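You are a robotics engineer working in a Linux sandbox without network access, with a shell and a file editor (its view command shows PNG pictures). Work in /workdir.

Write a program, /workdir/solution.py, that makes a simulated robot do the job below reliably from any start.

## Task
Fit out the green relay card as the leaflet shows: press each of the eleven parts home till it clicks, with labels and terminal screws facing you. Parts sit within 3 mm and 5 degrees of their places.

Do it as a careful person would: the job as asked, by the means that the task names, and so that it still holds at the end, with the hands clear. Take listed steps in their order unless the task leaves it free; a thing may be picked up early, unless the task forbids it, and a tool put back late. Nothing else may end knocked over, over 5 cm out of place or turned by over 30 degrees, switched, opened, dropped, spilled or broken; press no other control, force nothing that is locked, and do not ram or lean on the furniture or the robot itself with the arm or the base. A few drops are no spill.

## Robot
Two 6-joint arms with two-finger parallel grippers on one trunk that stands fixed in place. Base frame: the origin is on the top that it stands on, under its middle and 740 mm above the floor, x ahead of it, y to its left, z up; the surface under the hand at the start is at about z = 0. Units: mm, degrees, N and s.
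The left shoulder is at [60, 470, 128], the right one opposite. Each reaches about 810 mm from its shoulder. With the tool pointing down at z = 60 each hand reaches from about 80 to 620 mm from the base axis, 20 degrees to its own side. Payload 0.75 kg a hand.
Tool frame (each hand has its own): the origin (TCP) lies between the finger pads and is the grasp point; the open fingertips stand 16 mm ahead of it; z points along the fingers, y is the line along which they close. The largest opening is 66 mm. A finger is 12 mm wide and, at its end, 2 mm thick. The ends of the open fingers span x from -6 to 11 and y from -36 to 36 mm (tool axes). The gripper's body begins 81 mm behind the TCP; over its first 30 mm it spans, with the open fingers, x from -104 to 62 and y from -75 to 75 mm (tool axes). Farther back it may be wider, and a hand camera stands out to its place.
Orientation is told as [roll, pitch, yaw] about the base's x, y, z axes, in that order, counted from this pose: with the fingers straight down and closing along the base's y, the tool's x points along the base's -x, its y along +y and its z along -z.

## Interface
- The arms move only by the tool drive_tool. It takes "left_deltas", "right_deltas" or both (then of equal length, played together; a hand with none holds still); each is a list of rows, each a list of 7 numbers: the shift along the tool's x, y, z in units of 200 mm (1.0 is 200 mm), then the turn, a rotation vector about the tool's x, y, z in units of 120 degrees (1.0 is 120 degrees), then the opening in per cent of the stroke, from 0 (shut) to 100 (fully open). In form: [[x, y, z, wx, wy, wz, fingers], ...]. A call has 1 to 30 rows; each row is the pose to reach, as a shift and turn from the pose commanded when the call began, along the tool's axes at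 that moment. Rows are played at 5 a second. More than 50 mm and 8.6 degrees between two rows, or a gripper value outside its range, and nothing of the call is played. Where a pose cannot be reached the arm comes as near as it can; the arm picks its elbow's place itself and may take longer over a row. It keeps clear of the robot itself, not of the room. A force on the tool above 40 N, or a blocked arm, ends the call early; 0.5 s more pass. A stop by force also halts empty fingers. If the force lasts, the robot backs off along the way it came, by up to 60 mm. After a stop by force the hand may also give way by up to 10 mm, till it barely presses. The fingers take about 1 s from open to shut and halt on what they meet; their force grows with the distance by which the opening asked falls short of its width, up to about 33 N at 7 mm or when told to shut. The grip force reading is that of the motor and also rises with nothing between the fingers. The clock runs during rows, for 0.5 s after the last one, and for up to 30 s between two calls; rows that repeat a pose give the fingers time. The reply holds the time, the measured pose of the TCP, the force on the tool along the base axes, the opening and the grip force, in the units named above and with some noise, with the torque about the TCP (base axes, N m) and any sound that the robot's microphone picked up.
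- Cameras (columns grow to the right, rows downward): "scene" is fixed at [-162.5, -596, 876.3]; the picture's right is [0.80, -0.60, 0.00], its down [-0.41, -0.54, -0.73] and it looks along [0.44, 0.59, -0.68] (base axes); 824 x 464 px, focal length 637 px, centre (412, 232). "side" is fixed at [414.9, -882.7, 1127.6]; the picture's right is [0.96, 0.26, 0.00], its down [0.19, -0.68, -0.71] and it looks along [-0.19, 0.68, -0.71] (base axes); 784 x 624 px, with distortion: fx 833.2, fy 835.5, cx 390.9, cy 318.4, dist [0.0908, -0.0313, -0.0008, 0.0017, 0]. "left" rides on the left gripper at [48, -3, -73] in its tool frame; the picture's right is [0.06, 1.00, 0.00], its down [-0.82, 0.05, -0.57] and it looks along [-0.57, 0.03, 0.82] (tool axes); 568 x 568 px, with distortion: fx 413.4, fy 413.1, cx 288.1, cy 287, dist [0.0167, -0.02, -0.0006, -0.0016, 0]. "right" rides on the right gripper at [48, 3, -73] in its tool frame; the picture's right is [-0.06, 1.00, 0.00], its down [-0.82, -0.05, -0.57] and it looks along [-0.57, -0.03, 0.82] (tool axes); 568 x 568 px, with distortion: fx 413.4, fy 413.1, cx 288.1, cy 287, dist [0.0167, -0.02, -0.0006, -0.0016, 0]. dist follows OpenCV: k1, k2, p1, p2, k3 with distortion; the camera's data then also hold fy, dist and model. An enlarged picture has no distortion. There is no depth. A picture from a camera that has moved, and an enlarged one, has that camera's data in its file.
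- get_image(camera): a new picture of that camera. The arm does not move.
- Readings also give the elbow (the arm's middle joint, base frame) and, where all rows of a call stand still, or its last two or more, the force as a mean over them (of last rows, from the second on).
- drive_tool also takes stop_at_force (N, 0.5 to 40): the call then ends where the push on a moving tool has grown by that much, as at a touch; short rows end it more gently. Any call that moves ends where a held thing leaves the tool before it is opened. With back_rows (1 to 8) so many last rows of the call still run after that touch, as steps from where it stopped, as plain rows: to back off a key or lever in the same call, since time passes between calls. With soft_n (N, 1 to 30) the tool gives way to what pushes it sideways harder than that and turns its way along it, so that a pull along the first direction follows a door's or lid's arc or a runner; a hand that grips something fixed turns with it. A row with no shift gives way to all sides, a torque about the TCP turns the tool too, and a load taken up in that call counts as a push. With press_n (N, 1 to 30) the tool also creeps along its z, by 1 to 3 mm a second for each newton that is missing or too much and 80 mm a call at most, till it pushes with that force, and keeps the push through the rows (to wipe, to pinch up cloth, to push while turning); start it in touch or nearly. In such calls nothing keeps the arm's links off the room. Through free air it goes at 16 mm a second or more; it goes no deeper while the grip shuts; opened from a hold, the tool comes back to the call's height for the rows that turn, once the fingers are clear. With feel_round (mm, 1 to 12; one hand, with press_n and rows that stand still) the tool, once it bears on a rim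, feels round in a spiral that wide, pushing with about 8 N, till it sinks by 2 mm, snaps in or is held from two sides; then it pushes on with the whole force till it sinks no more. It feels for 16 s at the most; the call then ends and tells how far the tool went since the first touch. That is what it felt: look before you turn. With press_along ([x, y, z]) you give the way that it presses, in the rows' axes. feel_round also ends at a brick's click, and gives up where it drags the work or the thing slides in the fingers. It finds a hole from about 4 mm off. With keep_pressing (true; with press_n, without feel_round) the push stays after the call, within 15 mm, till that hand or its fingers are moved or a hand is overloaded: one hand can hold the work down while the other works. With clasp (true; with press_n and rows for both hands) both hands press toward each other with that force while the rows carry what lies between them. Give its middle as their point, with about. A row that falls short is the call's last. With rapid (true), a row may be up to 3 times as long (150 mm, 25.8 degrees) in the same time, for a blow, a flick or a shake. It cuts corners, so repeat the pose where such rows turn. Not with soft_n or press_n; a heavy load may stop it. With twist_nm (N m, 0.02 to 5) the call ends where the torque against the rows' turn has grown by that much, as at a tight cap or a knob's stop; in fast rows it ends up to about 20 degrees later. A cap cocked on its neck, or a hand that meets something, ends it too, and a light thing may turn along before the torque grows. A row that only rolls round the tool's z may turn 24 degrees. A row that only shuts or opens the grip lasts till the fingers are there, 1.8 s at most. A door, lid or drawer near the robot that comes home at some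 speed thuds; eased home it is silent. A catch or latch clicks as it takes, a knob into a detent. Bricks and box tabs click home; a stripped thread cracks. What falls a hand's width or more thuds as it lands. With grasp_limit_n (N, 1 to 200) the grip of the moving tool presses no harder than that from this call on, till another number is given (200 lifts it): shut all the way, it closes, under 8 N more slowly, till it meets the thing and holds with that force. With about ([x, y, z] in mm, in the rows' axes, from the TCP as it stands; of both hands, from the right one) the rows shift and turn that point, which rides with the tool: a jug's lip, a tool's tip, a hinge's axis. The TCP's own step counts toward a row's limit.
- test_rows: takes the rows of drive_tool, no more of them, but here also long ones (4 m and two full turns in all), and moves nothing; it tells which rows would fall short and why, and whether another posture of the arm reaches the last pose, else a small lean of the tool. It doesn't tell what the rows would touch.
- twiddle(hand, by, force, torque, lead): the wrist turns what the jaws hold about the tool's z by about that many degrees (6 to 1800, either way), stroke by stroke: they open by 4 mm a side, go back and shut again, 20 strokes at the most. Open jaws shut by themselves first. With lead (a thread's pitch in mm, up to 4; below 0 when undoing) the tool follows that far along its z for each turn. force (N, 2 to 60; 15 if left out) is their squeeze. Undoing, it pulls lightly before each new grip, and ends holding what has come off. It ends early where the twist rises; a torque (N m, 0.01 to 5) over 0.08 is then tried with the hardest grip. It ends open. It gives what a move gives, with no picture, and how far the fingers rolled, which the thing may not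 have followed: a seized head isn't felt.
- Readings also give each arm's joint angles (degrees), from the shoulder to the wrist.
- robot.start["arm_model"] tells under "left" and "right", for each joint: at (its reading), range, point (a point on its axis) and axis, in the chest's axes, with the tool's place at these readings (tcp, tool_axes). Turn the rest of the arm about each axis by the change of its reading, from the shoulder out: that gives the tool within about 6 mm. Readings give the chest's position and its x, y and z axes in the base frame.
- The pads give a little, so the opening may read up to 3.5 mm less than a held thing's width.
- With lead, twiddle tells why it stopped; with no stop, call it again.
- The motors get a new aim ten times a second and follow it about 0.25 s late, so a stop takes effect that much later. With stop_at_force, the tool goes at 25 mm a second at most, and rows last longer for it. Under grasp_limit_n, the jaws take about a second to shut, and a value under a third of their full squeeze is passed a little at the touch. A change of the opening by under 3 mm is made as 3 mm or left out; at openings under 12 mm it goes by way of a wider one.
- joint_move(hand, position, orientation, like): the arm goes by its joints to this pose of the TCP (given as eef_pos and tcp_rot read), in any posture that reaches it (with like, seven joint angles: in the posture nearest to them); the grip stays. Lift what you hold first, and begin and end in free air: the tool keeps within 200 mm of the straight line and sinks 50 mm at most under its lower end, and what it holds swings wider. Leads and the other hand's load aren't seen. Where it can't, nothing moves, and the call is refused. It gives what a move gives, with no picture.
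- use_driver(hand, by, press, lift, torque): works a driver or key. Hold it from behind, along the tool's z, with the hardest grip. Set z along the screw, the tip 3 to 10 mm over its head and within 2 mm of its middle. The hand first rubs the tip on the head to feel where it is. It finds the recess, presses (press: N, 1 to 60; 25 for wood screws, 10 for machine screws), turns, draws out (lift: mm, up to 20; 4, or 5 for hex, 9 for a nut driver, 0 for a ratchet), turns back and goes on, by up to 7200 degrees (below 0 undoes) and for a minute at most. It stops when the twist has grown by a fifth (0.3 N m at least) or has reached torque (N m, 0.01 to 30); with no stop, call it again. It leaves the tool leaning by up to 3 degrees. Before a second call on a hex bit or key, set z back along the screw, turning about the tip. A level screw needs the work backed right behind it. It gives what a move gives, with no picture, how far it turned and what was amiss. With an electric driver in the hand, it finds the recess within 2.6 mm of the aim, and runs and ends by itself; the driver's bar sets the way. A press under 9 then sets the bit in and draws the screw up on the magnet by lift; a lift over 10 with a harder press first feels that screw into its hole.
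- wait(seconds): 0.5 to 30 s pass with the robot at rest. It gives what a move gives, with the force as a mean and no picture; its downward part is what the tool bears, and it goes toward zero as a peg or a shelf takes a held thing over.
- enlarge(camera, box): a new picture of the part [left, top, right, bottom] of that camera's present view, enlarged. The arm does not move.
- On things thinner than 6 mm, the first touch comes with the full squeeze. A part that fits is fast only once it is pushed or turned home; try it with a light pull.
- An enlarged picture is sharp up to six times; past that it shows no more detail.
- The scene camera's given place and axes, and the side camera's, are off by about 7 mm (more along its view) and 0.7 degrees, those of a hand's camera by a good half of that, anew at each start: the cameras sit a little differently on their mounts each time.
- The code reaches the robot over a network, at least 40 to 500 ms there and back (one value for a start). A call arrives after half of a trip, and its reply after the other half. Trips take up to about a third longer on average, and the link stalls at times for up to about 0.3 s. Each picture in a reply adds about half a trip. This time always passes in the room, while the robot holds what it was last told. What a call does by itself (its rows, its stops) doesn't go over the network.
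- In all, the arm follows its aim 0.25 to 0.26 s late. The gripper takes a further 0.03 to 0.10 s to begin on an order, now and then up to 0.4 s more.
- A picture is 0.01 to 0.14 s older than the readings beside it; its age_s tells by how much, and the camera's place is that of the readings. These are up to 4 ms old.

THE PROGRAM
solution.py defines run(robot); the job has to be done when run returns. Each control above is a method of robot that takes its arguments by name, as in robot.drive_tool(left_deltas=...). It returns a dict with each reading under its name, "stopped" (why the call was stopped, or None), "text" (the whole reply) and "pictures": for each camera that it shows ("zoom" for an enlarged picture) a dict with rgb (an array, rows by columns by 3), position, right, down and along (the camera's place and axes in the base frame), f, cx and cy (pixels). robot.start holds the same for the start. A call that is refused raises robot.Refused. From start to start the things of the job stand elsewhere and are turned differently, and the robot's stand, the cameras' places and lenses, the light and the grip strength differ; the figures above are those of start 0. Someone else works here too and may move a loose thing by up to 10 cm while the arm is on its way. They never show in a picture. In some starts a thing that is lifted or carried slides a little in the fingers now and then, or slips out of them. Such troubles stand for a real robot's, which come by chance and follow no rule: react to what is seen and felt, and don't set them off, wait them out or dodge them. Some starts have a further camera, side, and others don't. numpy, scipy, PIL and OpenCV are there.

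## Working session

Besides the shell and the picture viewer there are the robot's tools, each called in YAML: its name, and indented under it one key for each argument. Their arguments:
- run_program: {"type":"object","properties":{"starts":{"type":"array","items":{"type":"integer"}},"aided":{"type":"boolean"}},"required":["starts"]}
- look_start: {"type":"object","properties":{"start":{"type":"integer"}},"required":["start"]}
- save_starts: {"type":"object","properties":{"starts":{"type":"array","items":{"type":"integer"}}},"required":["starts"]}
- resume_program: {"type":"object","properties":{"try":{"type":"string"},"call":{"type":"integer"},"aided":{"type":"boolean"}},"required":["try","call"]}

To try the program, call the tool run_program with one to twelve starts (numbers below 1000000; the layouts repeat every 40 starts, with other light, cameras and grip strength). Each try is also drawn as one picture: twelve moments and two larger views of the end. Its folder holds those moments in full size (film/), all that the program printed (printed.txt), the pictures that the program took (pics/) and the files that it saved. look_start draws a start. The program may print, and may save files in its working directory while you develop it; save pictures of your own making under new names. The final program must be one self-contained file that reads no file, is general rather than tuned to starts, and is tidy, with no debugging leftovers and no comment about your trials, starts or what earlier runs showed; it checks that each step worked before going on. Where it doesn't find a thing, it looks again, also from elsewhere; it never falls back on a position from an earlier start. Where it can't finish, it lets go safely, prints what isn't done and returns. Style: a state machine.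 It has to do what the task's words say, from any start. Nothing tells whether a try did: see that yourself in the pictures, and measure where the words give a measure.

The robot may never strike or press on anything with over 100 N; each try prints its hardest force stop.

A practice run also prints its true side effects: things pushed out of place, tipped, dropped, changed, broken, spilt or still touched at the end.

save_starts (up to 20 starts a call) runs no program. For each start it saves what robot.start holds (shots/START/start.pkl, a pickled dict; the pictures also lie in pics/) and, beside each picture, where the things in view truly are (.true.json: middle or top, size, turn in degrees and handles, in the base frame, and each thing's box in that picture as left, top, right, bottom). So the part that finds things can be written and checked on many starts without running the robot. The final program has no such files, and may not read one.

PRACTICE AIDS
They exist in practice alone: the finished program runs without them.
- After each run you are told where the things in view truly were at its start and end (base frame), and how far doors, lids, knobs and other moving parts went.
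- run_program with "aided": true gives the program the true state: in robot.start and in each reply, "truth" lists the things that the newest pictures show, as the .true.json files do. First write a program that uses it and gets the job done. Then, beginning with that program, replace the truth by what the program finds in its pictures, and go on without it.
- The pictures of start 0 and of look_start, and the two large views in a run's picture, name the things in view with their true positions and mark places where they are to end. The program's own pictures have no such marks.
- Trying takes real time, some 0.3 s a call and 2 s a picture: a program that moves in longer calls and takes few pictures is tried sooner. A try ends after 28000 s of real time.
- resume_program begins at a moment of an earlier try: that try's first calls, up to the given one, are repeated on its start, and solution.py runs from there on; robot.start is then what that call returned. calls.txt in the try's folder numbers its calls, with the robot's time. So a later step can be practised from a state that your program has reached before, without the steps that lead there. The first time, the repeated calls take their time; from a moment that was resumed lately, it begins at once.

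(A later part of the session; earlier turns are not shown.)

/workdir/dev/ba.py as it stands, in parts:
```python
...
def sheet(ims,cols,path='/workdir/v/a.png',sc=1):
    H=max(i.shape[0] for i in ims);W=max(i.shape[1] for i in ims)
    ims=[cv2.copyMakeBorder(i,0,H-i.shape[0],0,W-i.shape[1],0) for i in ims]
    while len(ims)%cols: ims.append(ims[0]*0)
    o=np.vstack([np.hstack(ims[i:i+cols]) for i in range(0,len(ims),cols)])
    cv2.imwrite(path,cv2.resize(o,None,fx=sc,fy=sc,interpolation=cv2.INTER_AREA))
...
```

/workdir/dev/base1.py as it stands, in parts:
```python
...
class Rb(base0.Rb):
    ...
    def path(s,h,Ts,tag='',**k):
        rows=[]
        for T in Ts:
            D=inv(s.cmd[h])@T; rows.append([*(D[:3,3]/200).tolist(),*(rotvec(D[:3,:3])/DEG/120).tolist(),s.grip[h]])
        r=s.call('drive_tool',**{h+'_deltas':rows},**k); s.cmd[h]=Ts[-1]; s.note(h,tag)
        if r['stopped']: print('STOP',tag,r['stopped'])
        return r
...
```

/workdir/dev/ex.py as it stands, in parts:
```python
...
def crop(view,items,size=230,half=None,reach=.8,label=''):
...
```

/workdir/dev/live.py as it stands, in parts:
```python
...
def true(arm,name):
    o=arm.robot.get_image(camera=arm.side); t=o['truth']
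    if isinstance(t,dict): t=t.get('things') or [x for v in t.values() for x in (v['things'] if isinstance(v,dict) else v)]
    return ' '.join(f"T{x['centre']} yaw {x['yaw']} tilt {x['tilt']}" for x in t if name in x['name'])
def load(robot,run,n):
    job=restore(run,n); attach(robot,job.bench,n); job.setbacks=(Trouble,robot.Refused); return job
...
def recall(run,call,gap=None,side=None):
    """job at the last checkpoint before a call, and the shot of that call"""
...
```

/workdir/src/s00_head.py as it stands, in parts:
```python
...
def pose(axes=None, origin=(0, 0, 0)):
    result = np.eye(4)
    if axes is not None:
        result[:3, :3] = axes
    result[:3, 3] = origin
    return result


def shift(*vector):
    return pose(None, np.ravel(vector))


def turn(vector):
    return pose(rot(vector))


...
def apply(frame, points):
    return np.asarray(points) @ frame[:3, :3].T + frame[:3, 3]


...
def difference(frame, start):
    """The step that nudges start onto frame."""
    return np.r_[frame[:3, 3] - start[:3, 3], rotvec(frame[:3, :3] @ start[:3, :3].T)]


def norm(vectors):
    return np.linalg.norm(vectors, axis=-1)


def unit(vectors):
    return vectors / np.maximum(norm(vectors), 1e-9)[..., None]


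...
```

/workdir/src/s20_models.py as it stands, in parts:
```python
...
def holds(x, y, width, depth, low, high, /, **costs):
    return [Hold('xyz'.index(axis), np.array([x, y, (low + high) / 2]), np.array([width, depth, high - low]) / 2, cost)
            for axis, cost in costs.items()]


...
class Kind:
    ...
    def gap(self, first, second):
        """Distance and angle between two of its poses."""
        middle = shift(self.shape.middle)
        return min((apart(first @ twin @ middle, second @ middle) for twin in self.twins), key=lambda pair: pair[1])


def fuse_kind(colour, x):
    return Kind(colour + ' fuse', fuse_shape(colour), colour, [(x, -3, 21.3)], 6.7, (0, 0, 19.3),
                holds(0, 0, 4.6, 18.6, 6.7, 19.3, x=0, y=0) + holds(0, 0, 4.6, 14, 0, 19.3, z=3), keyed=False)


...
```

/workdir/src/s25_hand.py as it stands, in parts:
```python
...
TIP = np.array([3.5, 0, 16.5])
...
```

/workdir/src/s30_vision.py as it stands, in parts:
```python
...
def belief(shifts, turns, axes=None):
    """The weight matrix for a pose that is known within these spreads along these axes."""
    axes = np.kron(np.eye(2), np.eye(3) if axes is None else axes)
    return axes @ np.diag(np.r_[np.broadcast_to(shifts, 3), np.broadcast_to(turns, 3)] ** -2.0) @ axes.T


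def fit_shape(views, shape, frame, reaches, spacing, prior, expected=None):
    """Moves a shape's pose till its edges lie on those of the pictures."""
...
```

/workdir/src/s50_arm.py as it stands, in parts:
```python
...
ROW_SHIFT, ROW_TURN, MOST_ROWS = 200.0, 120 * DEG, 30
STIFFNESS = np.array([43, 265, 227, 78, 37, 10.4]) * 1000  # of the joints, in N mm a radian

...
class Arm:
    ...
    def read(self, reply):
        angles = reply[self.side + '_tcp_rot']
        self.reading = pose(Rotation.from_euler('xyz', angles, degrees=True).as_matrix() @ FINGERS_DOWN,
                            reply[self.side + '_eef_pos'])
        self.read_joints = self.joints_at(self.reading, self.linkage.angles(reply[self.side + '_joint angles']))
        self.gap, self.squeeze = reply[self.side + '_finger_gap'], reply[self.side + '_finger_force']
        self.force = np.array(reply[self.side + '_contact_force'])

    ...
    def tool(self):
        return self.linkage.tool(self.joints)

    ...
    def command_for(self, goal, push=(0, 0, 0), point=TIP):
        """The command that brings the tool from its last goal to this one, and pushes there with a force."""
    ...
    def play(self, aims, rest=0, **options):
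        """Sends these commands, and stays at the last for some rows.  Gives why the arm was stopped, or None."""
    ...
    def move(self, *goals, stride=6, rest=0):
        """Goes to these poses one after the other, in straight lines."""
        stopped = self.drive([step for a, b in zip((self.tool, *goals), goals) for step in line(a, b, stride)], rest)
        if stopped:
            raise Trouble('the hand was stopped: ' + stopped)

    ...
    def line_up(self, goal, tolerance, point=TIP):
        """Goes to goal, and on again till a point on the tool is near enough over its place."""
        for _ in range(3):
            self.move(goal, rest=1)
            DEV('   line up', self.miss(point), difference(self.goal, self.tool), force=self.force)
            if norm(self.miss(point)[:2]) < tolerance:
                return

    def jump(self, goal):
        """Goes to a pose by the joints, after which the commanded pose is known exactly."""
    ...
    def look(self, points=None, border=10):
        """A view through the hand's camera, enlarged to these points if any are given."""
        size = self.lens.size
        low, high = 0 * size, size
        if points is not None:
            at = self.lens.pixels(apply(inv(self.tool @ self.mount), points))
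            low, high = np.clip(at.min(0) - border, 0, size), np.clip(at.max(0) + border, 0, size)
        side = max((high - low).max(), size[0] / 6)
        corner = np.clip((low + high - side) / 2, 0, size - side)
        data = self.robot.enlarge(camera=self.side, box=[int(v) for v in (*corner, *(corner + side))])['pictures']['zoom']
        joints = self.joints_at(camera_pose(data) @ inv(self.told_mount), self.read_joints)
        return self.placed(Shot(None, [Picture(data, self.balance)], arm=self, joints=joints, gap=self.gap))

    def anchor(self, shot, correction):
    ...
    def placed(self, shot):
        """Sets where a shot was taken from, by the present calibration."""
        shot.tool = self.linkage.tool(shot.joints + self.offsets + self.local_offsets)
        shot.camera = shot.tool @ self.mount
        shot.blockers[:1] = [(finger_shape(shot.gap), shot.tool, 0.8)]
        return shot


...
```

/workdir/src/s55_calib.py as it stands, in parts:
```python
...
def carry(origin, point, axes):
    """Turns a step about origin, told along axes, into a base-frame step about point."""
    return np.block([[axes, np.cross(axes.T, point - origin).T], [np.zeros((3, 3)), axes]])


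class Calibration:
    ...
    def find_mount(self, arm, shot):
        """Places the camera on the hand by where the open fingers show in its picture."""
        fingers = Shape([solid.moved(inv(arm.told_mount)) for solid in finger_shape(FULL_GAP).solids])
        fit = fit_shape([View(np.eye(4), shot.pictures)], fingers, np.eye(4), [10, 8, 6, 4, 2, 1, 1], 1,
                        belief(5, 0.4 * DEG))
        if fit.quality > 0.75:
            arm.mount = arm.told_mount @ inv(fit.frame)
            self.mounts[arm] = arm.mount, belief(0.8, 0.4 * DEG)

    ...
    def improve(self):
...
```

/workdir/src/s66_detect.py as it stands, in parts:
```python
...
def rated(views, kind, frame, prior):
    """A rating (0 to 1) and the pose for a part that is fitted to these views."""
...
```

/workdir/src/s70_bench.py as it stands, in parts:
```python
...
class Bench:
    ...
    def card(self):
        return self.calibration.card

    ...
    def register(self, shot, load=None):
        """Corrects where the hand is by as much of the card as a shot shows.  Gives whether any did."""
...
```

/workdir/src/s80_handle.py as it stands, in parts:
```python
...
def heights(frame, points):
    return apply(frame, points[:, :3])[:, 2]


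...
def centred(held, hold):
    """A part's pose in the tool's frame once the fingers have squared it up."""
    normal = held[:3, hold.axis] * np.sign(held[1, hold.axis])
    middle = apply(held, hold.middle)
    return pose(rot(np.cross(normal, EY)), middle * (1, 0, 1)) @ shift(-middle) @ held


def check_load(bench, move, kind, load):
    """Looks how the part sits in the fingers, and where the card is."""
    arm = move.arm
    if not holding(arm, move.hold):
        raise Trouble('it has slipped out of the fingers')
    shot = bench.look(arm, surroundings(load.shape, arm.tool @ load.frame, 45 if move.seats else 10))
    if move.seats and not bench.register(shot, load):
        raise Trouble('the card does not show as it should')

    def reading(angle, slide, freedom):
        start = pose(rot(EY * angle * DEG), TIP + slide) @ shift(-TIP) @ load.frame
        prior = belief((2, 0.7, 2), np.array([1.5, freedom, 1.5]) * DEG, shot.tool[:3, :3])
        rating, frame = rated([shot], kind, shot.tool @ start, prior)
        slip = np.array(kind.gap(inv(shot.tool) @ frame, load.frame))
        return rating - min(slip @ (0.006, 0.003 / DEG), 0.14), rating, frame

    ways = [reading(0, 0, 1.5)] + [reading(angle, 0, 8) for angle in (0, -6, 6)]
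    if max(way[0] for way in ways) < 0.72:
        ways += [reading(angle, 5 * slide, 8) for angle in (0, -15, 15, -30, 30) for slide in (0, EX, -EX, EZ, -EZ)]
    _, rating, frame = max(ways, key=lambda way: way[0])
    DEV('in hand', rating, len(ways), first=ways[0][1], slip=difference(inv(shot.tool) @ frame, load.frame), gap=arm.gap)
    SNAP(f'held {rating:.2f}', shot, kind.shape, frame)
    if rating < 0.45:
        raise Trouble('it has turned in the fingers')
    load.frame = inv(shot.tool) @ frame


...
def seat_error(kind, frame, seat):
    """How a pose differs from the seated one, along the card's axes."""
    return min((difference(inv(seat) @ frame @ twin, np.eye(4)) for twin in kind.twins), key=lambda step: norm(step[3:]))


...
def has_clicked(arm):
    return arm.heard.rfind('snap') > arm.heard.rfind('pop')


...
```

View /workdir/v/a.png

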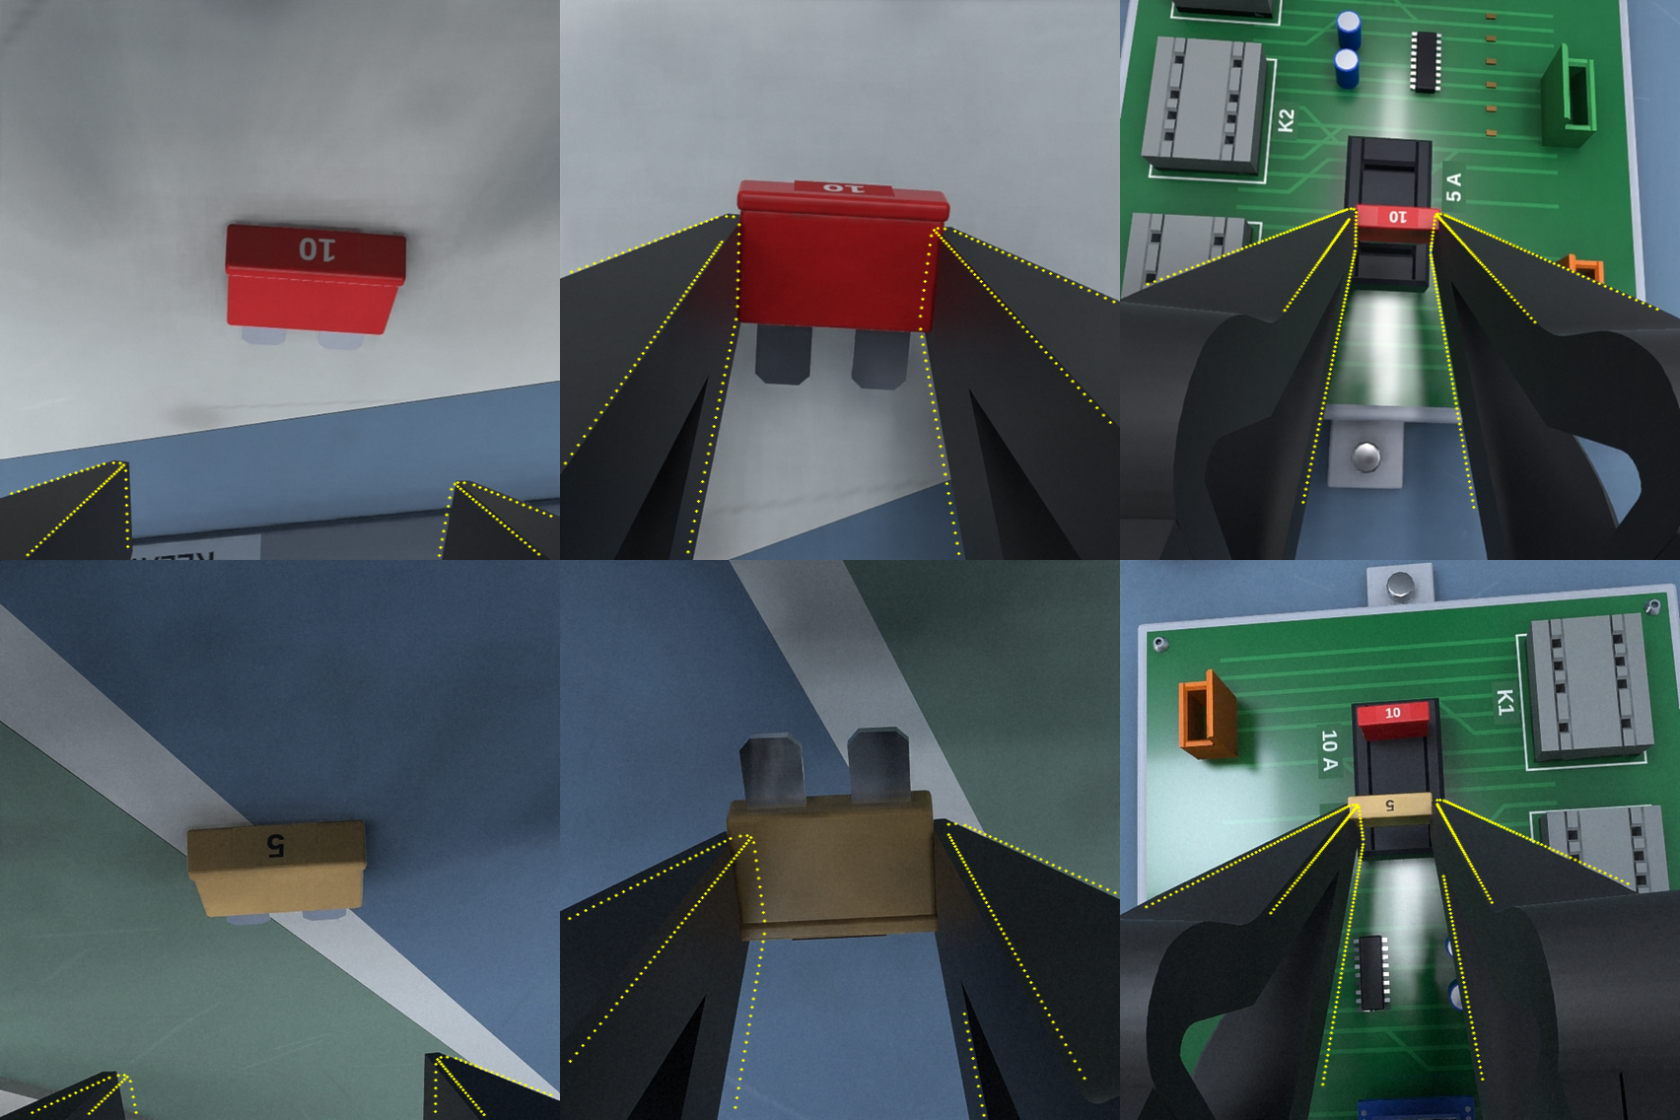

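```bash
cd /workdir; python - <<'E'
p='src/s55_calib.py'; s=open(p).read()
s=s.replace("            self.mounts[arm] = arm.mount, belief(0.8, 0.4 * DEG)","            at_tips = carry(arm.mount[:3, 3], TIP, np.eye(3))\n            self.mounts[arm] = arm.mount, at_tips.T @ belief(0.05, 0.4 * DEG) @ at_tips")
open(p,'w').write(s)
p='src/s50_arm.py'; s=open(p).read()
s=s.replace("arm=self, joints=joints, gap=self.gap))","arm=self, joints=joints,\n                                gap=self.gap + FINGER_GIVE * self.squeeze))")
s=s.replace("STIFFNESS =","FINGER_GIVE = 0.036  # by how many mm a newton the fingers stand wider than is read\nSTIFFNESS =",1)
open(p,'w').write(s)
E
cat >> dev/live.py <<'E'
def remount(b):
    c=b.calibration
    for a in b.arms:
        m=c.mounts[a][0]; C=carry(m[:3,3],TIP,np.eye(3)); c.mounts[a]=m,C.T@belief(.05,.4*DEG)@C
    for _ in range(4): c.improve()
E
cat > /tmp/t.py <<'E'
import sys; sys.path.insert(0,'/workdir/dev')
from live import *
devlog.ON[0]=False; ims=[]
for c,g,side in ((70,19,'left'),(86,19,'left'),(106,19,'right'),(121,19,'right'),(128,19,'right'),(158,5,'left'),(191,19,'left'),(198,19,'left'),(202,19,'left')):
    j,s=recall('020_start0',c,g,side); a=s.arm; b=j.bench; old=a.mount; card=b.card
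    if c==70: print(np.abs(b.calibration.misses).max(0)*U)
    remount(b); a.placed(s); L=centred(a.mount@inv(old)@j.load.frame,j.move.hold)
    if c==70: print(np.abs(b.calibration.misses).max(0)*U,card[:3,3],b.card[:3,3])
    k=j.part.kind
    for m in (.8,-.4):
      s.blockers[0]=(*s.blockers[0][:2],m)
      for fr in(1.5,8):
        r,f=rated([s],k,s.tool@L,belief((2,.7,2),np.array([1.5,fr,1.5])*DEG,s.tool[:3,:3]))
        print(c,m,fr,round(r,2),difference(inv(s.tool@L)@f,np.eye(4))*U)
    ims.append(crop(s,[(k.shape,f)],400,half=17,label=str(c)))
ba.sheet(ims,5)
E
python /tmp/t.py
```

```text
[0.42 0.45 0.45 0.13 0.21 0.09]
[0.48 0.43 0.66 0.21 0.29 0.07] [247.64  67.24   0.01] [248.57  67.82   0.01]
70 0.8 1.5 0.93 [-0.4  -0.1   0.31 -0.04 -0.83 -0.31]
70 0.8 8 0.93 [-0.44 -0.1   0.35 -0.06 -1.32 -0.3 ]
70 -0.4 1.5 0.91 [-0.16 -0.09  0.22 -0.18 -0.5  -0.44]
70 -0.4 8 0.91 [-0.17 -0.09  0.23 -0.17 -0.74 -0.44]
86 0.8 1.5 0.66 [-0.97  0.15  0.04 -0.21  1.8   0.61]
86 0.8 8 0.65 [-1.1   0.14 -0.87 -0.08  3.45  0.52]
86 -0.4 1.5 0.75 [-0.28 -0.17 -2.16  0.04  2.25  0.94]
86 -0.4 8 0.74 [-0.79 -0.12 -2.67  0.24  4.7   0.61]
106 0.8 1.5 0.89 [-1.08 -0.11 -2.73 -0.2  -0.66  0.08]
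106 0.8 8 0.89 [-0.86 -0.12 -2.64 -0.19 -0.97 -0.03]
106 -0.4 1.5 0.83 [-0.59 -0.1  -2.51  0.53 -1.03 -0.81]
106 -0.4 8 0.83 [-0.3  -0.14 -2.43  0.29 -1.78 -0.6 ]
121 0.8 1.5 0.63 [ 0.12  0.06  0.55 -0.09  0.02  0.05]
121 0.8 8 0.63 [ 0.12  0.06  0.55 -0.09  0.03  0.05]
121 -0.4 1.5 0.73 [ 0.23  0.06 -0.01 -0.14  0.16  0.05]
121 -0.4 8 0.73 [ 0.24  0.06 -0.14 -0.12  0.26  0.02]
128 0.8 1.5 0.62 [ 2.03  0.12 -0.46 -0.11 -4.54  0.02]
128 0.8 8 0.6 [ 0.6   0.07  0.76 -0.06 -1.46 -0.15]
128 -0.4 1.5 0.73 [ 2.01  0.12 -0.39 -0.11 -4.59  0.08]
128 -0.4 8 0.7 [ 0.83  0.08  0.22 -0.12 -1.71 -0.15]
158 0.8 1.5 0.58 [-0.19  0.95  2.43 -0.21  0.46 -0.09]
158 0.8 8 0.59 [-0.2   0.86  2.43 -0.62  0.47 -0.11]
158 -0.4 1.5 0.58 [-0.19  0.94  2.44 -0.21  0.47 -0.1 ]
158 -0.4 8 0.59 [-0.2   0.86  2.42 -0.63  0.47 -0.1 ]
191 0.8 1.5 0.79 [-0.34  0.36 -0.31 -0.1  -0.55 -0.47]
191 0.8 8 0.79 [-0.43  0.05  0.11 -0.03 -0.81 -0.45]
191 -0.4 1.5 0.81 [ 0.26 -0.24 -2.56 -0.15  0.26 -0.49]
191 -0.4 8 0.8 [ 0.28 -0.25 -2.69 -0.18  0.38 -0.5 ]
198 0.8 1.5 0.66 [ 0.63  0.2  -0.52  0.11 -2.5  -0.17]
198 0.8 8 0.66 [ 0.51  0.3  -0.09 -0.12 -2.73 -0.17]
198 -0.4 1.5 0.92 [ 1.08 -0.07 -2.08  0.26 -2.03 -0.14]
198 -0.4 8 0.91 [ 1.02 -0.08 -2.03  0.25 -1.95 -0.12]
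202 0.8 1.5 0.88 [-2.99  0.25  2.71 -1.05  4.82 -0.37]
202 0.8 8 0.8 [-2.74 -0.3   0.57 -0.01  7.03  0.09]
202 -0.4 1.5 0.89 [-2.17 -0.31 -0.55 -0.59  6.3  -0.12]
202 -0.4 8 0.89 [-2.29 -0.36 -1.26 -0.63  7.96 -0.09]
```

```bash
cd /workdir; python - <<'E'
p='src/s80_handle.py'; s=open(p).read()
old=s[s.index("    def reading(angle, slide, freedom):"):s.index("    _, rating, frame = max(ways")]
new='''    sight = np.r_[unit(apply(shot.tool, load.middle) - shot.camera[:3, 3]), 0, 0, 0]

    def reading(angle, slide, freedom):
        start = shot.tool @ pose(rot(EY * angle * DEG), TIP + slide) @ shift(-TIP) @ load.frame
        at_tips = carry(start[:3, 3], apply(shot.tool, TIP), np.eye(3))
        prior = belief((1.5, 0.4, 1.5), np.array([1, freedom, 1]) * DEG, shot.tool[:3, :3]) + 6 * np.outer(sight, sight)
        rating, frame = rated([shot], kind, start, at_tips.T @ prior @ at_tips)
        slip = np.array(kind.gap(inv(shot.tool) @ frame, load.frame))
        return rating - min(slip @ (0.012, 0.004 / DEG), 0.16), rating, frame

    ways = [reading(0, 0, 1.5)] + [reading(angle, 0, 8) for angle in (0, -6, 6)]
    if max(way[0] for way in ways) < 0.72:
        ways += [reading(angle, 4 * slide, 8) for angle in (0, -15, 15, -30, 30) for slide in (0, EX, -EX, EZ, -EZ)]
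'''
s=s.replace(old,new)
open(p,'w').write(s)
p='src/s20_models.py'; s=open(p).read()
s=s.replace("holds(0, 0, 4.6, 18.6, 6.7, 19.3, x=0, y=0) + holds(0, 0, 4.6, 14, 0, 19.3, z=3), keyed=False)","holds(0, 0, 4.6, 18.6, 6.7, 17, x=0, y=0) + holds(0, 0, 4.6, 14, 0, 19.3, z=3), keyed=False)")
open(p,'w').write(s)
E
cat > solution.py <<'E'
import sys; sys.path.insert(0,'/workdir/dev')
from live import *
def run(robot):
    j=load(robot,'020_start0',155); a=j.arm; b=j.bench; p=j.part; old=a.mount; remount(b)
    j.load.frame=centred(a.mount@inv(old)@j.load.frame,j.move.hold); j.seat=b.card@shift(p.seat); j.move.target=j.seat@turn(EZ*np.pi)
    a.jump(shift(0,0,10)@a.tool)
    j.carry(17); check_load(b,j.move,p.kind,j.load)
    foot=j.load.frame[:3,3]; err=lambda: seat_error(p.kind,a.tool@j.load.frame,j.seat)
    for off in ((0,0),(0,0),(1.2,0),(0,1.2)):
        a.heard=''
        goal=shift(j.seat[:3,:2]@off)@j.move.target@inv(j.load.frame)
        a.line_up(shift(0,0,9.5)@goal,.8,foot)
        a.move(shift(0,0,3)@goal,stride=2); DEV('down',off,err(),a.force,true(a,'beige'))
        for f in (2,4,6,8,10,12,15):
            a.play([a.command_for(a.goal,-f*EZ,foot)],1); DEV(f,err(),a.force)
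            if has_clicked(a): break
        DEV(true(a,'beige'))
        a.move(shift(0,0,25)@a.tool); DEV('up',err(),a.force)
        check_load(b,j.move,p.kind,j.load)
E
```

```text
(no output)
```

resume_program:
  try: "020_start0"
  call: 155
  aided: true

```text
start 0: the program ran to its end; ended at 364 s after 58 calls; force stops 0; side effects: w fuse beige is still touched; picture: runs/023_start0/film.png
truly, at the start (base frame, mm): plug-in relay middle [412.0, 376.0, 21.0], turned -79.0 degrees; plug-in relay middle [170.0, 252.0, 21.0], turned 99.0 degrees; plug-in relay middle [200.0, 390.0, 21.0], turned -32.0 degrees; timer module middle [345.0, 341.0, 24.0], turned 84.0 degrees; processor module middle [376.0, 270.0, 11.0], turned 11.0 degrees; orange terminal block middle [366.0, -32.0, 12.0], turned -176.0 degrees; green terminal block middle [141.0, -98.0, 8.0], turned -123.0 degrees; grey terminal block middle [242.0, -202.0, 12.0], turned -157.0 degrees; red fuse middle [122.0, -1.0, 3.0], turned 149.0 degrees; beige fuse middle [167.0, -162.0, 3.0], turned -67.0 degrees; fuse cover middle [377.0, 117.0, 16.0], turned 30.0 degrees; clogged element middle [390.0, -440.0, 18.0], turned 90.0 degrees; leaflet middle [541.0, -560.0, 133.0], turned -90.0 degrees; scrap tray middle [280.0, -365.0, 15.0], turned -90.0 degrees; parts holder middle [310.0, -135.0, 7.0], turned -90.0 degrees
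truly, at the end (base frame, mm): plug-in relay middle [412.0, 376.0, 21.0], turned -79.0 degrees; plug-in relay middle [170.0, 252.0, 21.0], turned 99.0 degrees; plug-in relay middle [200.0, 390.0, 21.0], turned -32.0 degrees; timer module middle [345.0, 341.0, 24.0], turned 84.0 degrees; processor module middle [252.0, 15.0, 27.0], turned -90.0 degrees; orange terminal block middle [366.0, -32.0, 12.0], turned -176.0 degrees; green terminal block middle [141.0, -98.0, 8.0], turned -123.0 degrees; grey terminal block middle [242.0, -202.0, 12.0], turned -157.0 degrees; red fuse middle [252.0, 145.0, 31.0], turned -89.0 degrees; beige fuse middle [255.0, 119.0, 62.0], turned -90.0 degrees; fuse cover middle [377.0, 117.0, 16.0], turned 30.0 degrees; clogged element middle [390.0, -440.0, 18.0], turned 90.0 degrees; scrap tray middle [280.0, -365.0, 15.0], turned -90.0 degrees; parts holder middle [310.0, -135.0, 7.0], turned -90.0 degrees; leaflet middle [543.0, 51.0, 133.0], turned -90.0 degrees; leaflet middle [541.0, -560.0, 133.0], turned -90.0 degrees
```

```bash
cd /workdir; grep -v "snap [0-9]" runs/023_start0/log.txt | cut -c1-170
```

```text
  49 #159 register q=0.80 support=534.26 tool=[0.3 0.3 -0.2 | -0.1 0.2 -0.1]
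  49 #159 in hand 0.66 29 first=0.63 slip=[-3.2 0.2 -2.1 | -0.1 3.0 0.2] gap=3.80
  51 #160    line up [-1.88 0.48 -0.13] [-1.8 0.5 -0.1 | -0.1 0.2 0.0] force=[-1.20 3.1 0.10]
  52 #161    line up [-1.11 0.95 -0.16] [-1.1 0.9 -0.2 | 0.1 0.0 0.1] force=[2.6 -3.9 -1.10]
  53 #162    line up [-1.00 0.85 -0.27] [-1.0 0.8 -0.3 | 0.1 0.0 0.1] force=[0.90 -3.5 -0.50]
  55 #164 down (0, 0) [-0.0 -0.1 3.4 | 0.2 0.1 -0.1] [-1.00 0.70 1.40] T[253.0, 119.0, 36.0] yaw -90.0 tilt 6
  57 #165 2 [-0.1 -1.2 2.4 | 0.1 0.1 -0.2] [-0.70 0.90 9.9]
  58 #166 4 [-0.1 -1.2 2.3 | 0.1 0.1 -0.2] [-0.60 0.10 8.1]
  59 #167 6 [-0.0 -1.1 2.1 | 0.0 0.0 -0.1] [-0.40 1.00 10.5]
  60 #168 8 [0.1 -1.2 2.0 | 0.0 -0.0 -0.2] [1.00 0.70 11.7]
  61 #169 10 [0.1 -1.2 1.2 | 0.0 -0.0 -0.2] [-0.80 0.50 14.6]
  62 #170 12 [0.1 -1.3 -0.2 | -0.1 -0.0 -0.1] [0.60 -3.1 16.5]
  64 #171 15 [0.1 -1.2 -0.2 | 0.1 -0.2 -0.1] [0.20 -0.20 15.8]
  65 #172 T[251.0, 119.0, 33.0] yaw -90.0 tilt 6
  67 #173 up [0.7 -1.3 25.9 | -0.0 -0.4 -0.6] [0.20 -0.60 -2.5]
  69 #174 register q=0.78 support=535.20 tool=[0.2 0.0 -0.1 | 0.0 0.0 0.0]
  70 #174 in hand 0.66 29 first=0.66 slip=[-0.3 0.1 -0.2 | -0.1 -0.2 -0.1] gap=3.80
  72 #175    line up [-0.40 -0.13 0.67] [-0.4 -0.1 0.7 | -0.1 -0.0 0.1] force=[0.10 -1.30 2.0]
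  75 #177 down (0, 0) [0.1 -1.3 4.3 | -0.0 0.1 -0.1] [-1.30 0.70 5.4] T[251.0, 119.0, 37.0] yaw -90.0 tilt 6
  76 #178 2 [0.0 -1.5 3.5 | -0.0 -0.0 -0.1] [-1.90 3.2 9.7]
  77 #179 4 [0.0 -1.5 3.3 | -0.0 0.0 -0.1] [0.00 -0.80 7.9]
  79 #180 6 [0.0 -1.3 2.0 | -0.2 -0.1 -0.1] [-1.50 2.0 11.6]
  80 #181 8 [0.0 -1.3 1.9 | -0.2 -0.1 -0.1] [-0.50 0.10 12.2]
  81 #182 10 [0.0 -1.3 1.8 | -0.2 -0.1 -0.1] [0.00 -1.90 12.7]
  82 #183 12 [-0.0 -1.3 0.2 | -0.2 -0.0 -0.1] [-1.40 2.7 15.0]
  83 #184 15 [-0.0 -1.3 0.2 | -0.2 -0.0 -0.1] [0.80 -1.60 19.3]
  85 #185 T[251.0, 119.0, 33.0] yaw -90.0 tilt 6
  86 #186 up [0.5 -1.6 25.6 | -0.3 -0.1 -0.4] [-0.50 -0.80 -1.50]
  88 #187 register q=0.79 support=549.59 tool=[-0.6 -0.2 -0.4 | 0.0 0.0 -0.1]
  88 #187 in hand 0.66 29 first=0.66 slip=[0.1 0.0 -0.1 | -0.2 0.1 -0.1] gap=3.80
  91 #188    line up [-0.68 0.39 -1.01] [-0.6 0.4 -1.0 | 0.0 0.1 0.0] force=[-0.20 -1.60 1.40]
  94 #190 down [1.20 0.00] [0.5 0.2 3.4 | 0.2 0.1 0.1] [-0.10 -1.50 1.30] T[253.0, 119.0, 36.0] yaw -90.0 tilt 6
  95 #191 2 [0.3 -1.9 2.6 | -0.3 0.1 0.0] [0.30 1.40 6.9]
  96 #192 4 [0.3 -1.9 2.5 | -0.3 0.0 0.0] [-1.70 2.0 7.2]
  97 #193 6 [0.3 -1.8 2.1 | -0.3 0.1 -0.0] [-0.60 1.10 9.0]
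  98 #194 8 [0.2 -1.8 1.3 | -0.2 -0.0 0.0] [-0.10 0.80 13.0]
  99 #195 10 [0.2 -1.8 1.2 | -0.2 -0.0 0.0] [-0.30 -1.00 13.1]
 100 #196 12 [0.2 -1.8 -0.2 | -0.2 -0.1 0.0] [-1.10 0.70 14.7]
 101 #197 15 [0.2 -1.8 -0.2 | -0.2 -0.1 0.1] [0.00 0.90 17.8]
 102 #198 T[251.0, 119.0, 33.0] yaw -90.0 tilt 6
 104 #199 up [0.4 -1.5 25.3 | -0.3 -0.2 -0.3] [0.50 0.20 -2.8]
 105 #200 register q=0.79 support=543.21 tool=[0.2 0.1 0.4 | -0.0 -0.1 0.0]
 106 #200 in hand 0.67 29 first=0.66 slip=[-0.2 0.0 -0.2 | -0.2 0.1 -0.0] gap=3.80
 109 #201    line up [-0.43 0.67 -0.13] [-0.5 0.6 -0.1 | 0.1 -0.1 0.1] force=[0.20 -0.70 1.40]
 112 #203 down (0, 1.2) [0.1 2.0 4.3 | -0.0 -0.0 -0.0] [-0.60 -0.10 9.5] T[255.0, 119.0, 37.0] yaw -90.0 tilt 6
 113 #204 2 [0.1 2.0 4.2 | 0.1 -0.1 0.1] [-1.00 1.60 11.7]
 114 #205 4 [0.1 2.0 4.2 | 0.1 -0.1 0.1] [0.00 0.80 13.8]
 115 #206 6 [0.2 1.9 4.2 | 0.2 -0.4 0.1] [-0.50 -0.70 16.6]
 117 #207 8 [0.2 1.9 4.1 | 0.2 -0.4 0.1] [-0.70 0.20 17.3]
 118 #208 10 [0.2 1.9 4.2 | 0.2 -0.4 0.1] [0.30 0.10 20.5]
 120 #209 12 [0.2 1.8 4.2 | 0.2 -0.4 0.2] [-0.30 0.00 21.5]
 121 #210 15 [0.2 1.8 4.0 | 0.2 -0.4 0.2] [-1.60 0.90 25.5]
 122 #211 T[255.0, 119.0, 37.0] yaw -90.0 tilt 6
 124 #212 up [0.0 2.3 29.5 | 0.0 -0.5 -0.1] [0.20 0.30 -2.7]
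 126 #213 register q=0.81 support=655.60 tool=[0.3 0.2 -0.2 | 0.0 -0.0 0.0]
 126 #213 in hand 0.66 29 first=0.66 slip=[0.1 0.0 -0.1 | -0.1 0.3 0.1] gap=3.80
```

```bash
cd /workdir; cat > solution.py <<'E'
import sys; sys.path.insert(0,'/workdir/dev')
from live import *
def run(robot):
    j=load(robot,'020_start0',155); a=j.arm; b=j.bench; p=j.part; old=a.mount; remount(b)
    j.load.frame=centred(a.mount@inv(old)@j.load.frame,j.move.hold); j.seat=b.card@shift(p.seat); j.move.target=j.seat@turn(EZ*np.pi)
    a.jump(shift(0,0,10)@a.tool)
    j.carry(17); check_load(b,j.move,p.kind,j.load)
    T=j.move.target@inv(j.load.frame)
    j.load.frame=inv(T)@j.seat@shift(0,1.2,2)@turn(EX*6*DEG)@turn(EZ*np.pi)
    foot=j.load.frame[:3,3]; err=lambda: seat_error(p.kind,a.tool@j.load.frame,j.seat)
    for tw in (np.pi,0,0):
        j.move.target=j.seat@turn(EZ*tw); j.carry(17); b.register(b.look(a),j.load); a.heard=''
        goal=j.move.target@inv(j.load.frame)
        a.line_up(shift(0,0,9.5)@goal,.8,foot)
        for z in(4,2,0):
            a.move(shift(0,0,z)@goal,stride=2); DEV('down',z,err(),a.force,true(a,'beige'))
        for f in (2,4,6,9,12):
            if has_clicked(a): break
            a.play([a.command_for(a.goal,-f*EZ,foot)],1); DEV(f,err(),a.force)
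        DEV(true(a,'beige'))
        a.move(shift(0,0,25)@a.tool); DEV('up',err(),a.force)
E
```

```text
(no output)
```

resume_program:
  try: "020_start0"
  call: 155
  aided: true

```text
start 0: the program ran to its end; ended at 366 s after 57 calls; force stops 0; side effects: w fuse beige is still touched; picture: runs/024_start0/film.png
truly, at the start (base frame, mm): plug-in relay middle [412.0, 376.0, 21.0], turned -79.0 degrees; plug-in relay middle [170.0, 252.0, 21.0], turned 99.0 degrees; plug-in relay middle [200.0, 390.0, 21.0], turned -32.0 degrees; timer module middle [345.0, 341.0, 24.0], turned 84.0 degrees; processor module middle [376.0, 270.0, 11.0], turned 11.0 degrees; orange terminal block middle [366.0, -32.0, 12.0], turned -176.0 degrees; green terminal block middle [141.0, -98.0, 8.0], turned -123.0 degrees; grey terminal block middle [242.0, -202.0, 12.0], turned -157.0 degrees; red fuse middle [122.0, -1.0, 3.0], turned 149.0 degrees; beige fuse middle [167.0, -162.0, 3.0], turned -67.0 degrees; fuse cover middle [377.0, 117.0, 16.0], turned 30.0 degrees; clogged element middle [390.0, -440.0, 18.0], turned 90.0 degrees; leaflet middle [541.0, -560.0, 133.0], turned -90.0 degrees; scrap tray middle [280.0, -365.0, 15.0], turned -90.0 degrees; parts holder middle [310.0, -135.0, 7.0], turned -90.0 degrees
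truly, at the end (base frame, mm): plug-in relay middle [412.0, 376.0, 21.0], turned -79.0 degrees; plug-in relay middle [170.0, 252.0, 21.0], turned 99.0 degrees; plug-in relay middle [200.0, 390.0, 21.0], turned -32.0 degrees; timer module middle [345.0, 341.0, 24.0], turned 84.0 degrees; processor module middle [252.0, 15.0, 27.0], turned -90.0 degrees; orange terminal block middle [366.0, -32.0, 12.0], turned -176.0 degrees; green terminal block middle [141.0, -98.0, 8.0], turned -123.0 degrees; grey terminal block middle [242.0, -202.0, 12.0], turned -157.0 degrees; red fuse middle [252.0, 145.0, 31.0], turned -89.0 degrees; beige fuse middle [251.0, 119.0, 59.0], turned 90.0 degrees; fuse cover middle [377.0, 117.0, 16.0], turned 30.0 degrees; clogged element middle [390.0, -440.0, 18.0], turned 90.0 degrees; scrap tray middle [280.0, -365.0, 15.0], turned -90.0 degrees; parts holder middle [310.0, -135.0, 7.0], turned -90.0 degrees; leaflet middle [543.0, 51.0, 133.0], turned -90.0 degrees; leaflet middle [541.0, -560.0, 133.0], turned -90.0 degrees
```

```bash
cd /workdir; grep -v "snap [0-9]" runs/024_start0/log.txt | cut -c1-170
```

```text
  13 #159 register q=0.79 support=530.92 tool=[0.3 0.3 -0.2 | -0.1 0.2 -0.1]
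  13 #159 in hand 0.66 29 first=0.62 slip=[-2.8 0.2 -2.2 | -0.2 4.5 0.1] gap=3.80
  17 #161 register q=0.81 support=496.31 tool=[0.2 0.4 -0.2 | -0.2 0.3 -0.0]
  19 #162    line up [-1.07 -0.70 -0.22] [-1.1 -0.8 -0.2 | 0.2 -0.0 -0.0] force=[0.70 -1.20 2.3]
  20 #163    line up [-0.03 -1.21 0.71] [0.0 -1.1 0.7 | -0.3 0.1 -0.0] force=[-1.50 1.60 -0.60]
  21 #164    line up [0.19 -0.12 -0.10] [0.2 -0.1 -0.1 | -0.1 0.1 0.0] force=[-0.70 0.70 -1.20]
  24 #166 down 4 [0.1 -0.2 6.9 | 0.1 -0.2 -0.0] [0.40 1.30 4.5] T[252.0, 119.0, 37.0] yaw -90.0 tilt 1
  27 #168 down 2 [-0.1 -0.2 6.0 | 0.1 -0.2 0.1] [-0.60 1.80 9.2] T[252.0, 119.0, 37.0] yaw -90.0 tilt 1
  29 #170 down 0 [-0.1 -0.2 4.3 | 0.2 -0.4 0.1] [-0.60 3.1 10.9] T[252.0, 119.0, 35.0] yaw -90.0 tilt 1
  31 #171 2 [-0.1 -0.3 4.0 | 0.2 -0.5 -0.1] [-0.60 2.2 13.0]
  32 #172 4 [0.1 -0.5 2.8 | 0.1 -0.4 -0.1] [-2.6 4.5 16.5]
  34 #173 6 [0.0 -0.5 2.7 | 0.1 -0.3 -0.1] [-1.40 3.5 19.9]
  35 #174 9 [-0.0 -0.5 2.7 | 0.1 -0.4 -0.1] [-2.1 2.8 26.0]
  36 #175 12 [0.0 -0.5 2.7 | 0.1 -0.4 -0.0] [-1.40 4.0 26.3]
  38 #176 T[252.0, 119.0, 33.0] yaw -90.0 tilt 1
  40 #177 up [0.5 -0.3 28.6 | 0.4 -0.6 -0.5] [-0.50 -1.00 -1.10]
  50 #180 register q=0.82 support=551.42 tool=[-0.4 0.3 -0.2 | -0.1 -0.2 -0.1]
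  51 #181    line up [1.10 -0.01 -0.01] [1.1 -0.1 -0.0 | 0.1 0.1 0.3] force=[0.00 0.10 1.20]
  53 #182    line up [1.17 -0.15 0.77] [1.1 -0.1 0.8 | -0.0 -0.2 -0.1] force=[-0.70 3.3 0.50]
  54 #183    line up [0.31 0.93 -1.12] [0.3 0.9 -1.1 | -0.0 -0.0 0.0] force=[0.50 -0.80 -0.10]
  57 #185 down 4 [1.2 -0.8 6.9 | -0.1 -0.1 -0.2] [-1.40 -0.30 9.8] T[250.0, 117.0, 38.0] yaw 90.0 tilt 1
  60 #187 down 2 [1.9 -0.2 6.8 | 0.1 -0.3 -0.3] [-2.4 2.0 12.4] T[251.0, 116.0, 38.0] yaw 90.0 tilt 2
  63 #189 down 0 [2.4 0.1 6.9 | 0.5 -0.6 -0.5] [-3.2 1.50 15.8] T[251.0, 116.0, 38.0] yaw 90.0 tilt 2
  64 #190 2 [2.9 0.6 7.0 | 0.6 -0.8 -0.4] [-3.4 3.0 20.5]
  65 #191 4 [2.9 0.6 7.0 | 0.6 -0.9 -0.5] [-2.4 1.80 19.2]
  66 #192 6 [2.9 0.6 7.0 | 0.6 -0.9 -0.6] [-2.2 2.1 20.2]
  67 #193 9 [2.9 0.6 6.9 | 0.6 -0.9 -0.4] [-1.40 0.90 22.5]
  68 #194 12 [2.9 0.6 6.9 | 0.6 -0.9 -0.3] [-0.80 -0.30 25.7]
  70 #195 T[251.0, 116.0, 38.0] yaw 90.0 tilt 2
  72 #196 up [4.4 -0.8 32.9 | 0.4 -1.3 -0.6] [-1.20 -0.60 -2.6]
  75 #198 register q=0.83 support=554.53 tool=[-0.5 -0.0 -0.2 | -0.1 -0.1 -0.1]
  77 #199    line up [0.69 0.31 0.52] [0.7 0.3 0.5 | -0.1 0.0 -0.1] force=[0.60 -1.10 1.20]
  79 #201 down 4 [-0.3 0.8 6.4 | 0.3 -0.1 0.3] [-1.30 0.60 6.9] T[252.0, 119.0, 37.0] yaw 91.0 tilt 1
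  82 #203 down 2 [-0.1 0.9 5.5 | 0.2 -0.2 -0.2] [-2.1 4.4 11.7] T[252.0, 119.0, 36.0] yaw 90.0 tilt 1
  85 #205 down 0 [-0.1 0.8 4.5 | 0.2 -0.2 -0.3] [-1.50 2.8 10.9] T[252.0, 119.0, 35.0] yaw 90.0 tilt 1
  87 #206 2 [-0.2 0.8 2.7 | 0.3 -0.1 -0.2] [-1.90 5.1 13.8]
  88 #207 4 [-0.3 0.8 2.7 | 0.2 -0.1 -0.1] [-0.70 3.4 16.1]
  89 #208 6 [-0.2 0.7 2.7 | 0.2 -0.2 -0.2] [0.60 1.00 16.9]
  90 #209 9 [-0.1 0.7 2.7 | 0.2 -0.2 -0.2] [0.80 0.10 16.7]
  91 #210 12 [-0.2 0.7 2.7 | 0.2 -0.2 -0.2] [-0.10 2.1 22.4]
  93 #211 T[252.0, 119.0, 33.0] yaw 90.0 tilt 1
  94 #212 up [-0.4 0.4 27.3 | 0.2 -0.2 -0.1] [1.20 -0.10 -2.7]
```

```bash
cd /workdir; cat > /tmp/t.py <<'E'
import sys; sys.path.insert(0,'/workdir/dev')
from live import *
devlog.ON[0]=False; ims=[]
for c,side in ((63,'left'),(78,'left'),(99,'right'),(115,'right'),(168,'left'),(184,'left')):
    j,s=recall('020_start0',c,32.6,side); a=s.arm; b=j.bench; k=j.part.kind; F=j.part.frame
    pr=belief((4,4,2),(DEG,DEG,3*DEG)); r,f=rated([s],k,F,pr); ray=unit(j.part.middle-s.camera[:3,3])
    g=fit_shape([s],k.shape,f,[1,.7,.5,.4],.4,belief(10,2*DEG))
    d=lambda f:norm(apply(f,k.shape.middle)-s.camera[:3,3])
    print(c,round(r,2),round(d(F),1),round(d(f),1),round(d(g.frame),1),g.quality,ray[2],heights(f,k.shape.corners).min(),heights(g.frame,k.shape.corners).min(),np.arcsin(g.frame[2,2])/DEG)
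    ims.append(crop(s,[(k.shape,f)],560,half=14,label=str(c),reach=.4))
ba.sheet(ims,3)
E
python /tmp/t.py
```

```text
63 0.87 125.1 124.6 124.5 0.8641931401022103 -0.9687346730539151 -2.115446219988185 -1.8324439670156012 0.7692914224385797
78 0.91 116.0 118.0 118.2 0.8939413156145227 -0.516409896970993 -1.57794028198979 -1.709613159699653 0.10734629104160677
99 0.91 129.5 129.2 128.3 0.9121894866335417 -0.933848456617864 -1.5129594439327672 -0.8099703328013907 -1.3203212002694042
115 0.96 122.0 122.3 122.1 0.9682614905962782 -0.4327043968997296 -1.0787536731427483 -0.9646628498462784 0.20875510875137523
168 0.93 122.9 123.0 123.2 0.8993855986877819 -0.8593358446215854 -0.8676254546595517 -1.0373163265439902 1.012061092485666
184 0.93 116.5 116.4 117.0 0.9226933912335564 -0.5109770903918146 -1.307166940061904 -1.4837633017528242 -0.18507540647371906
```

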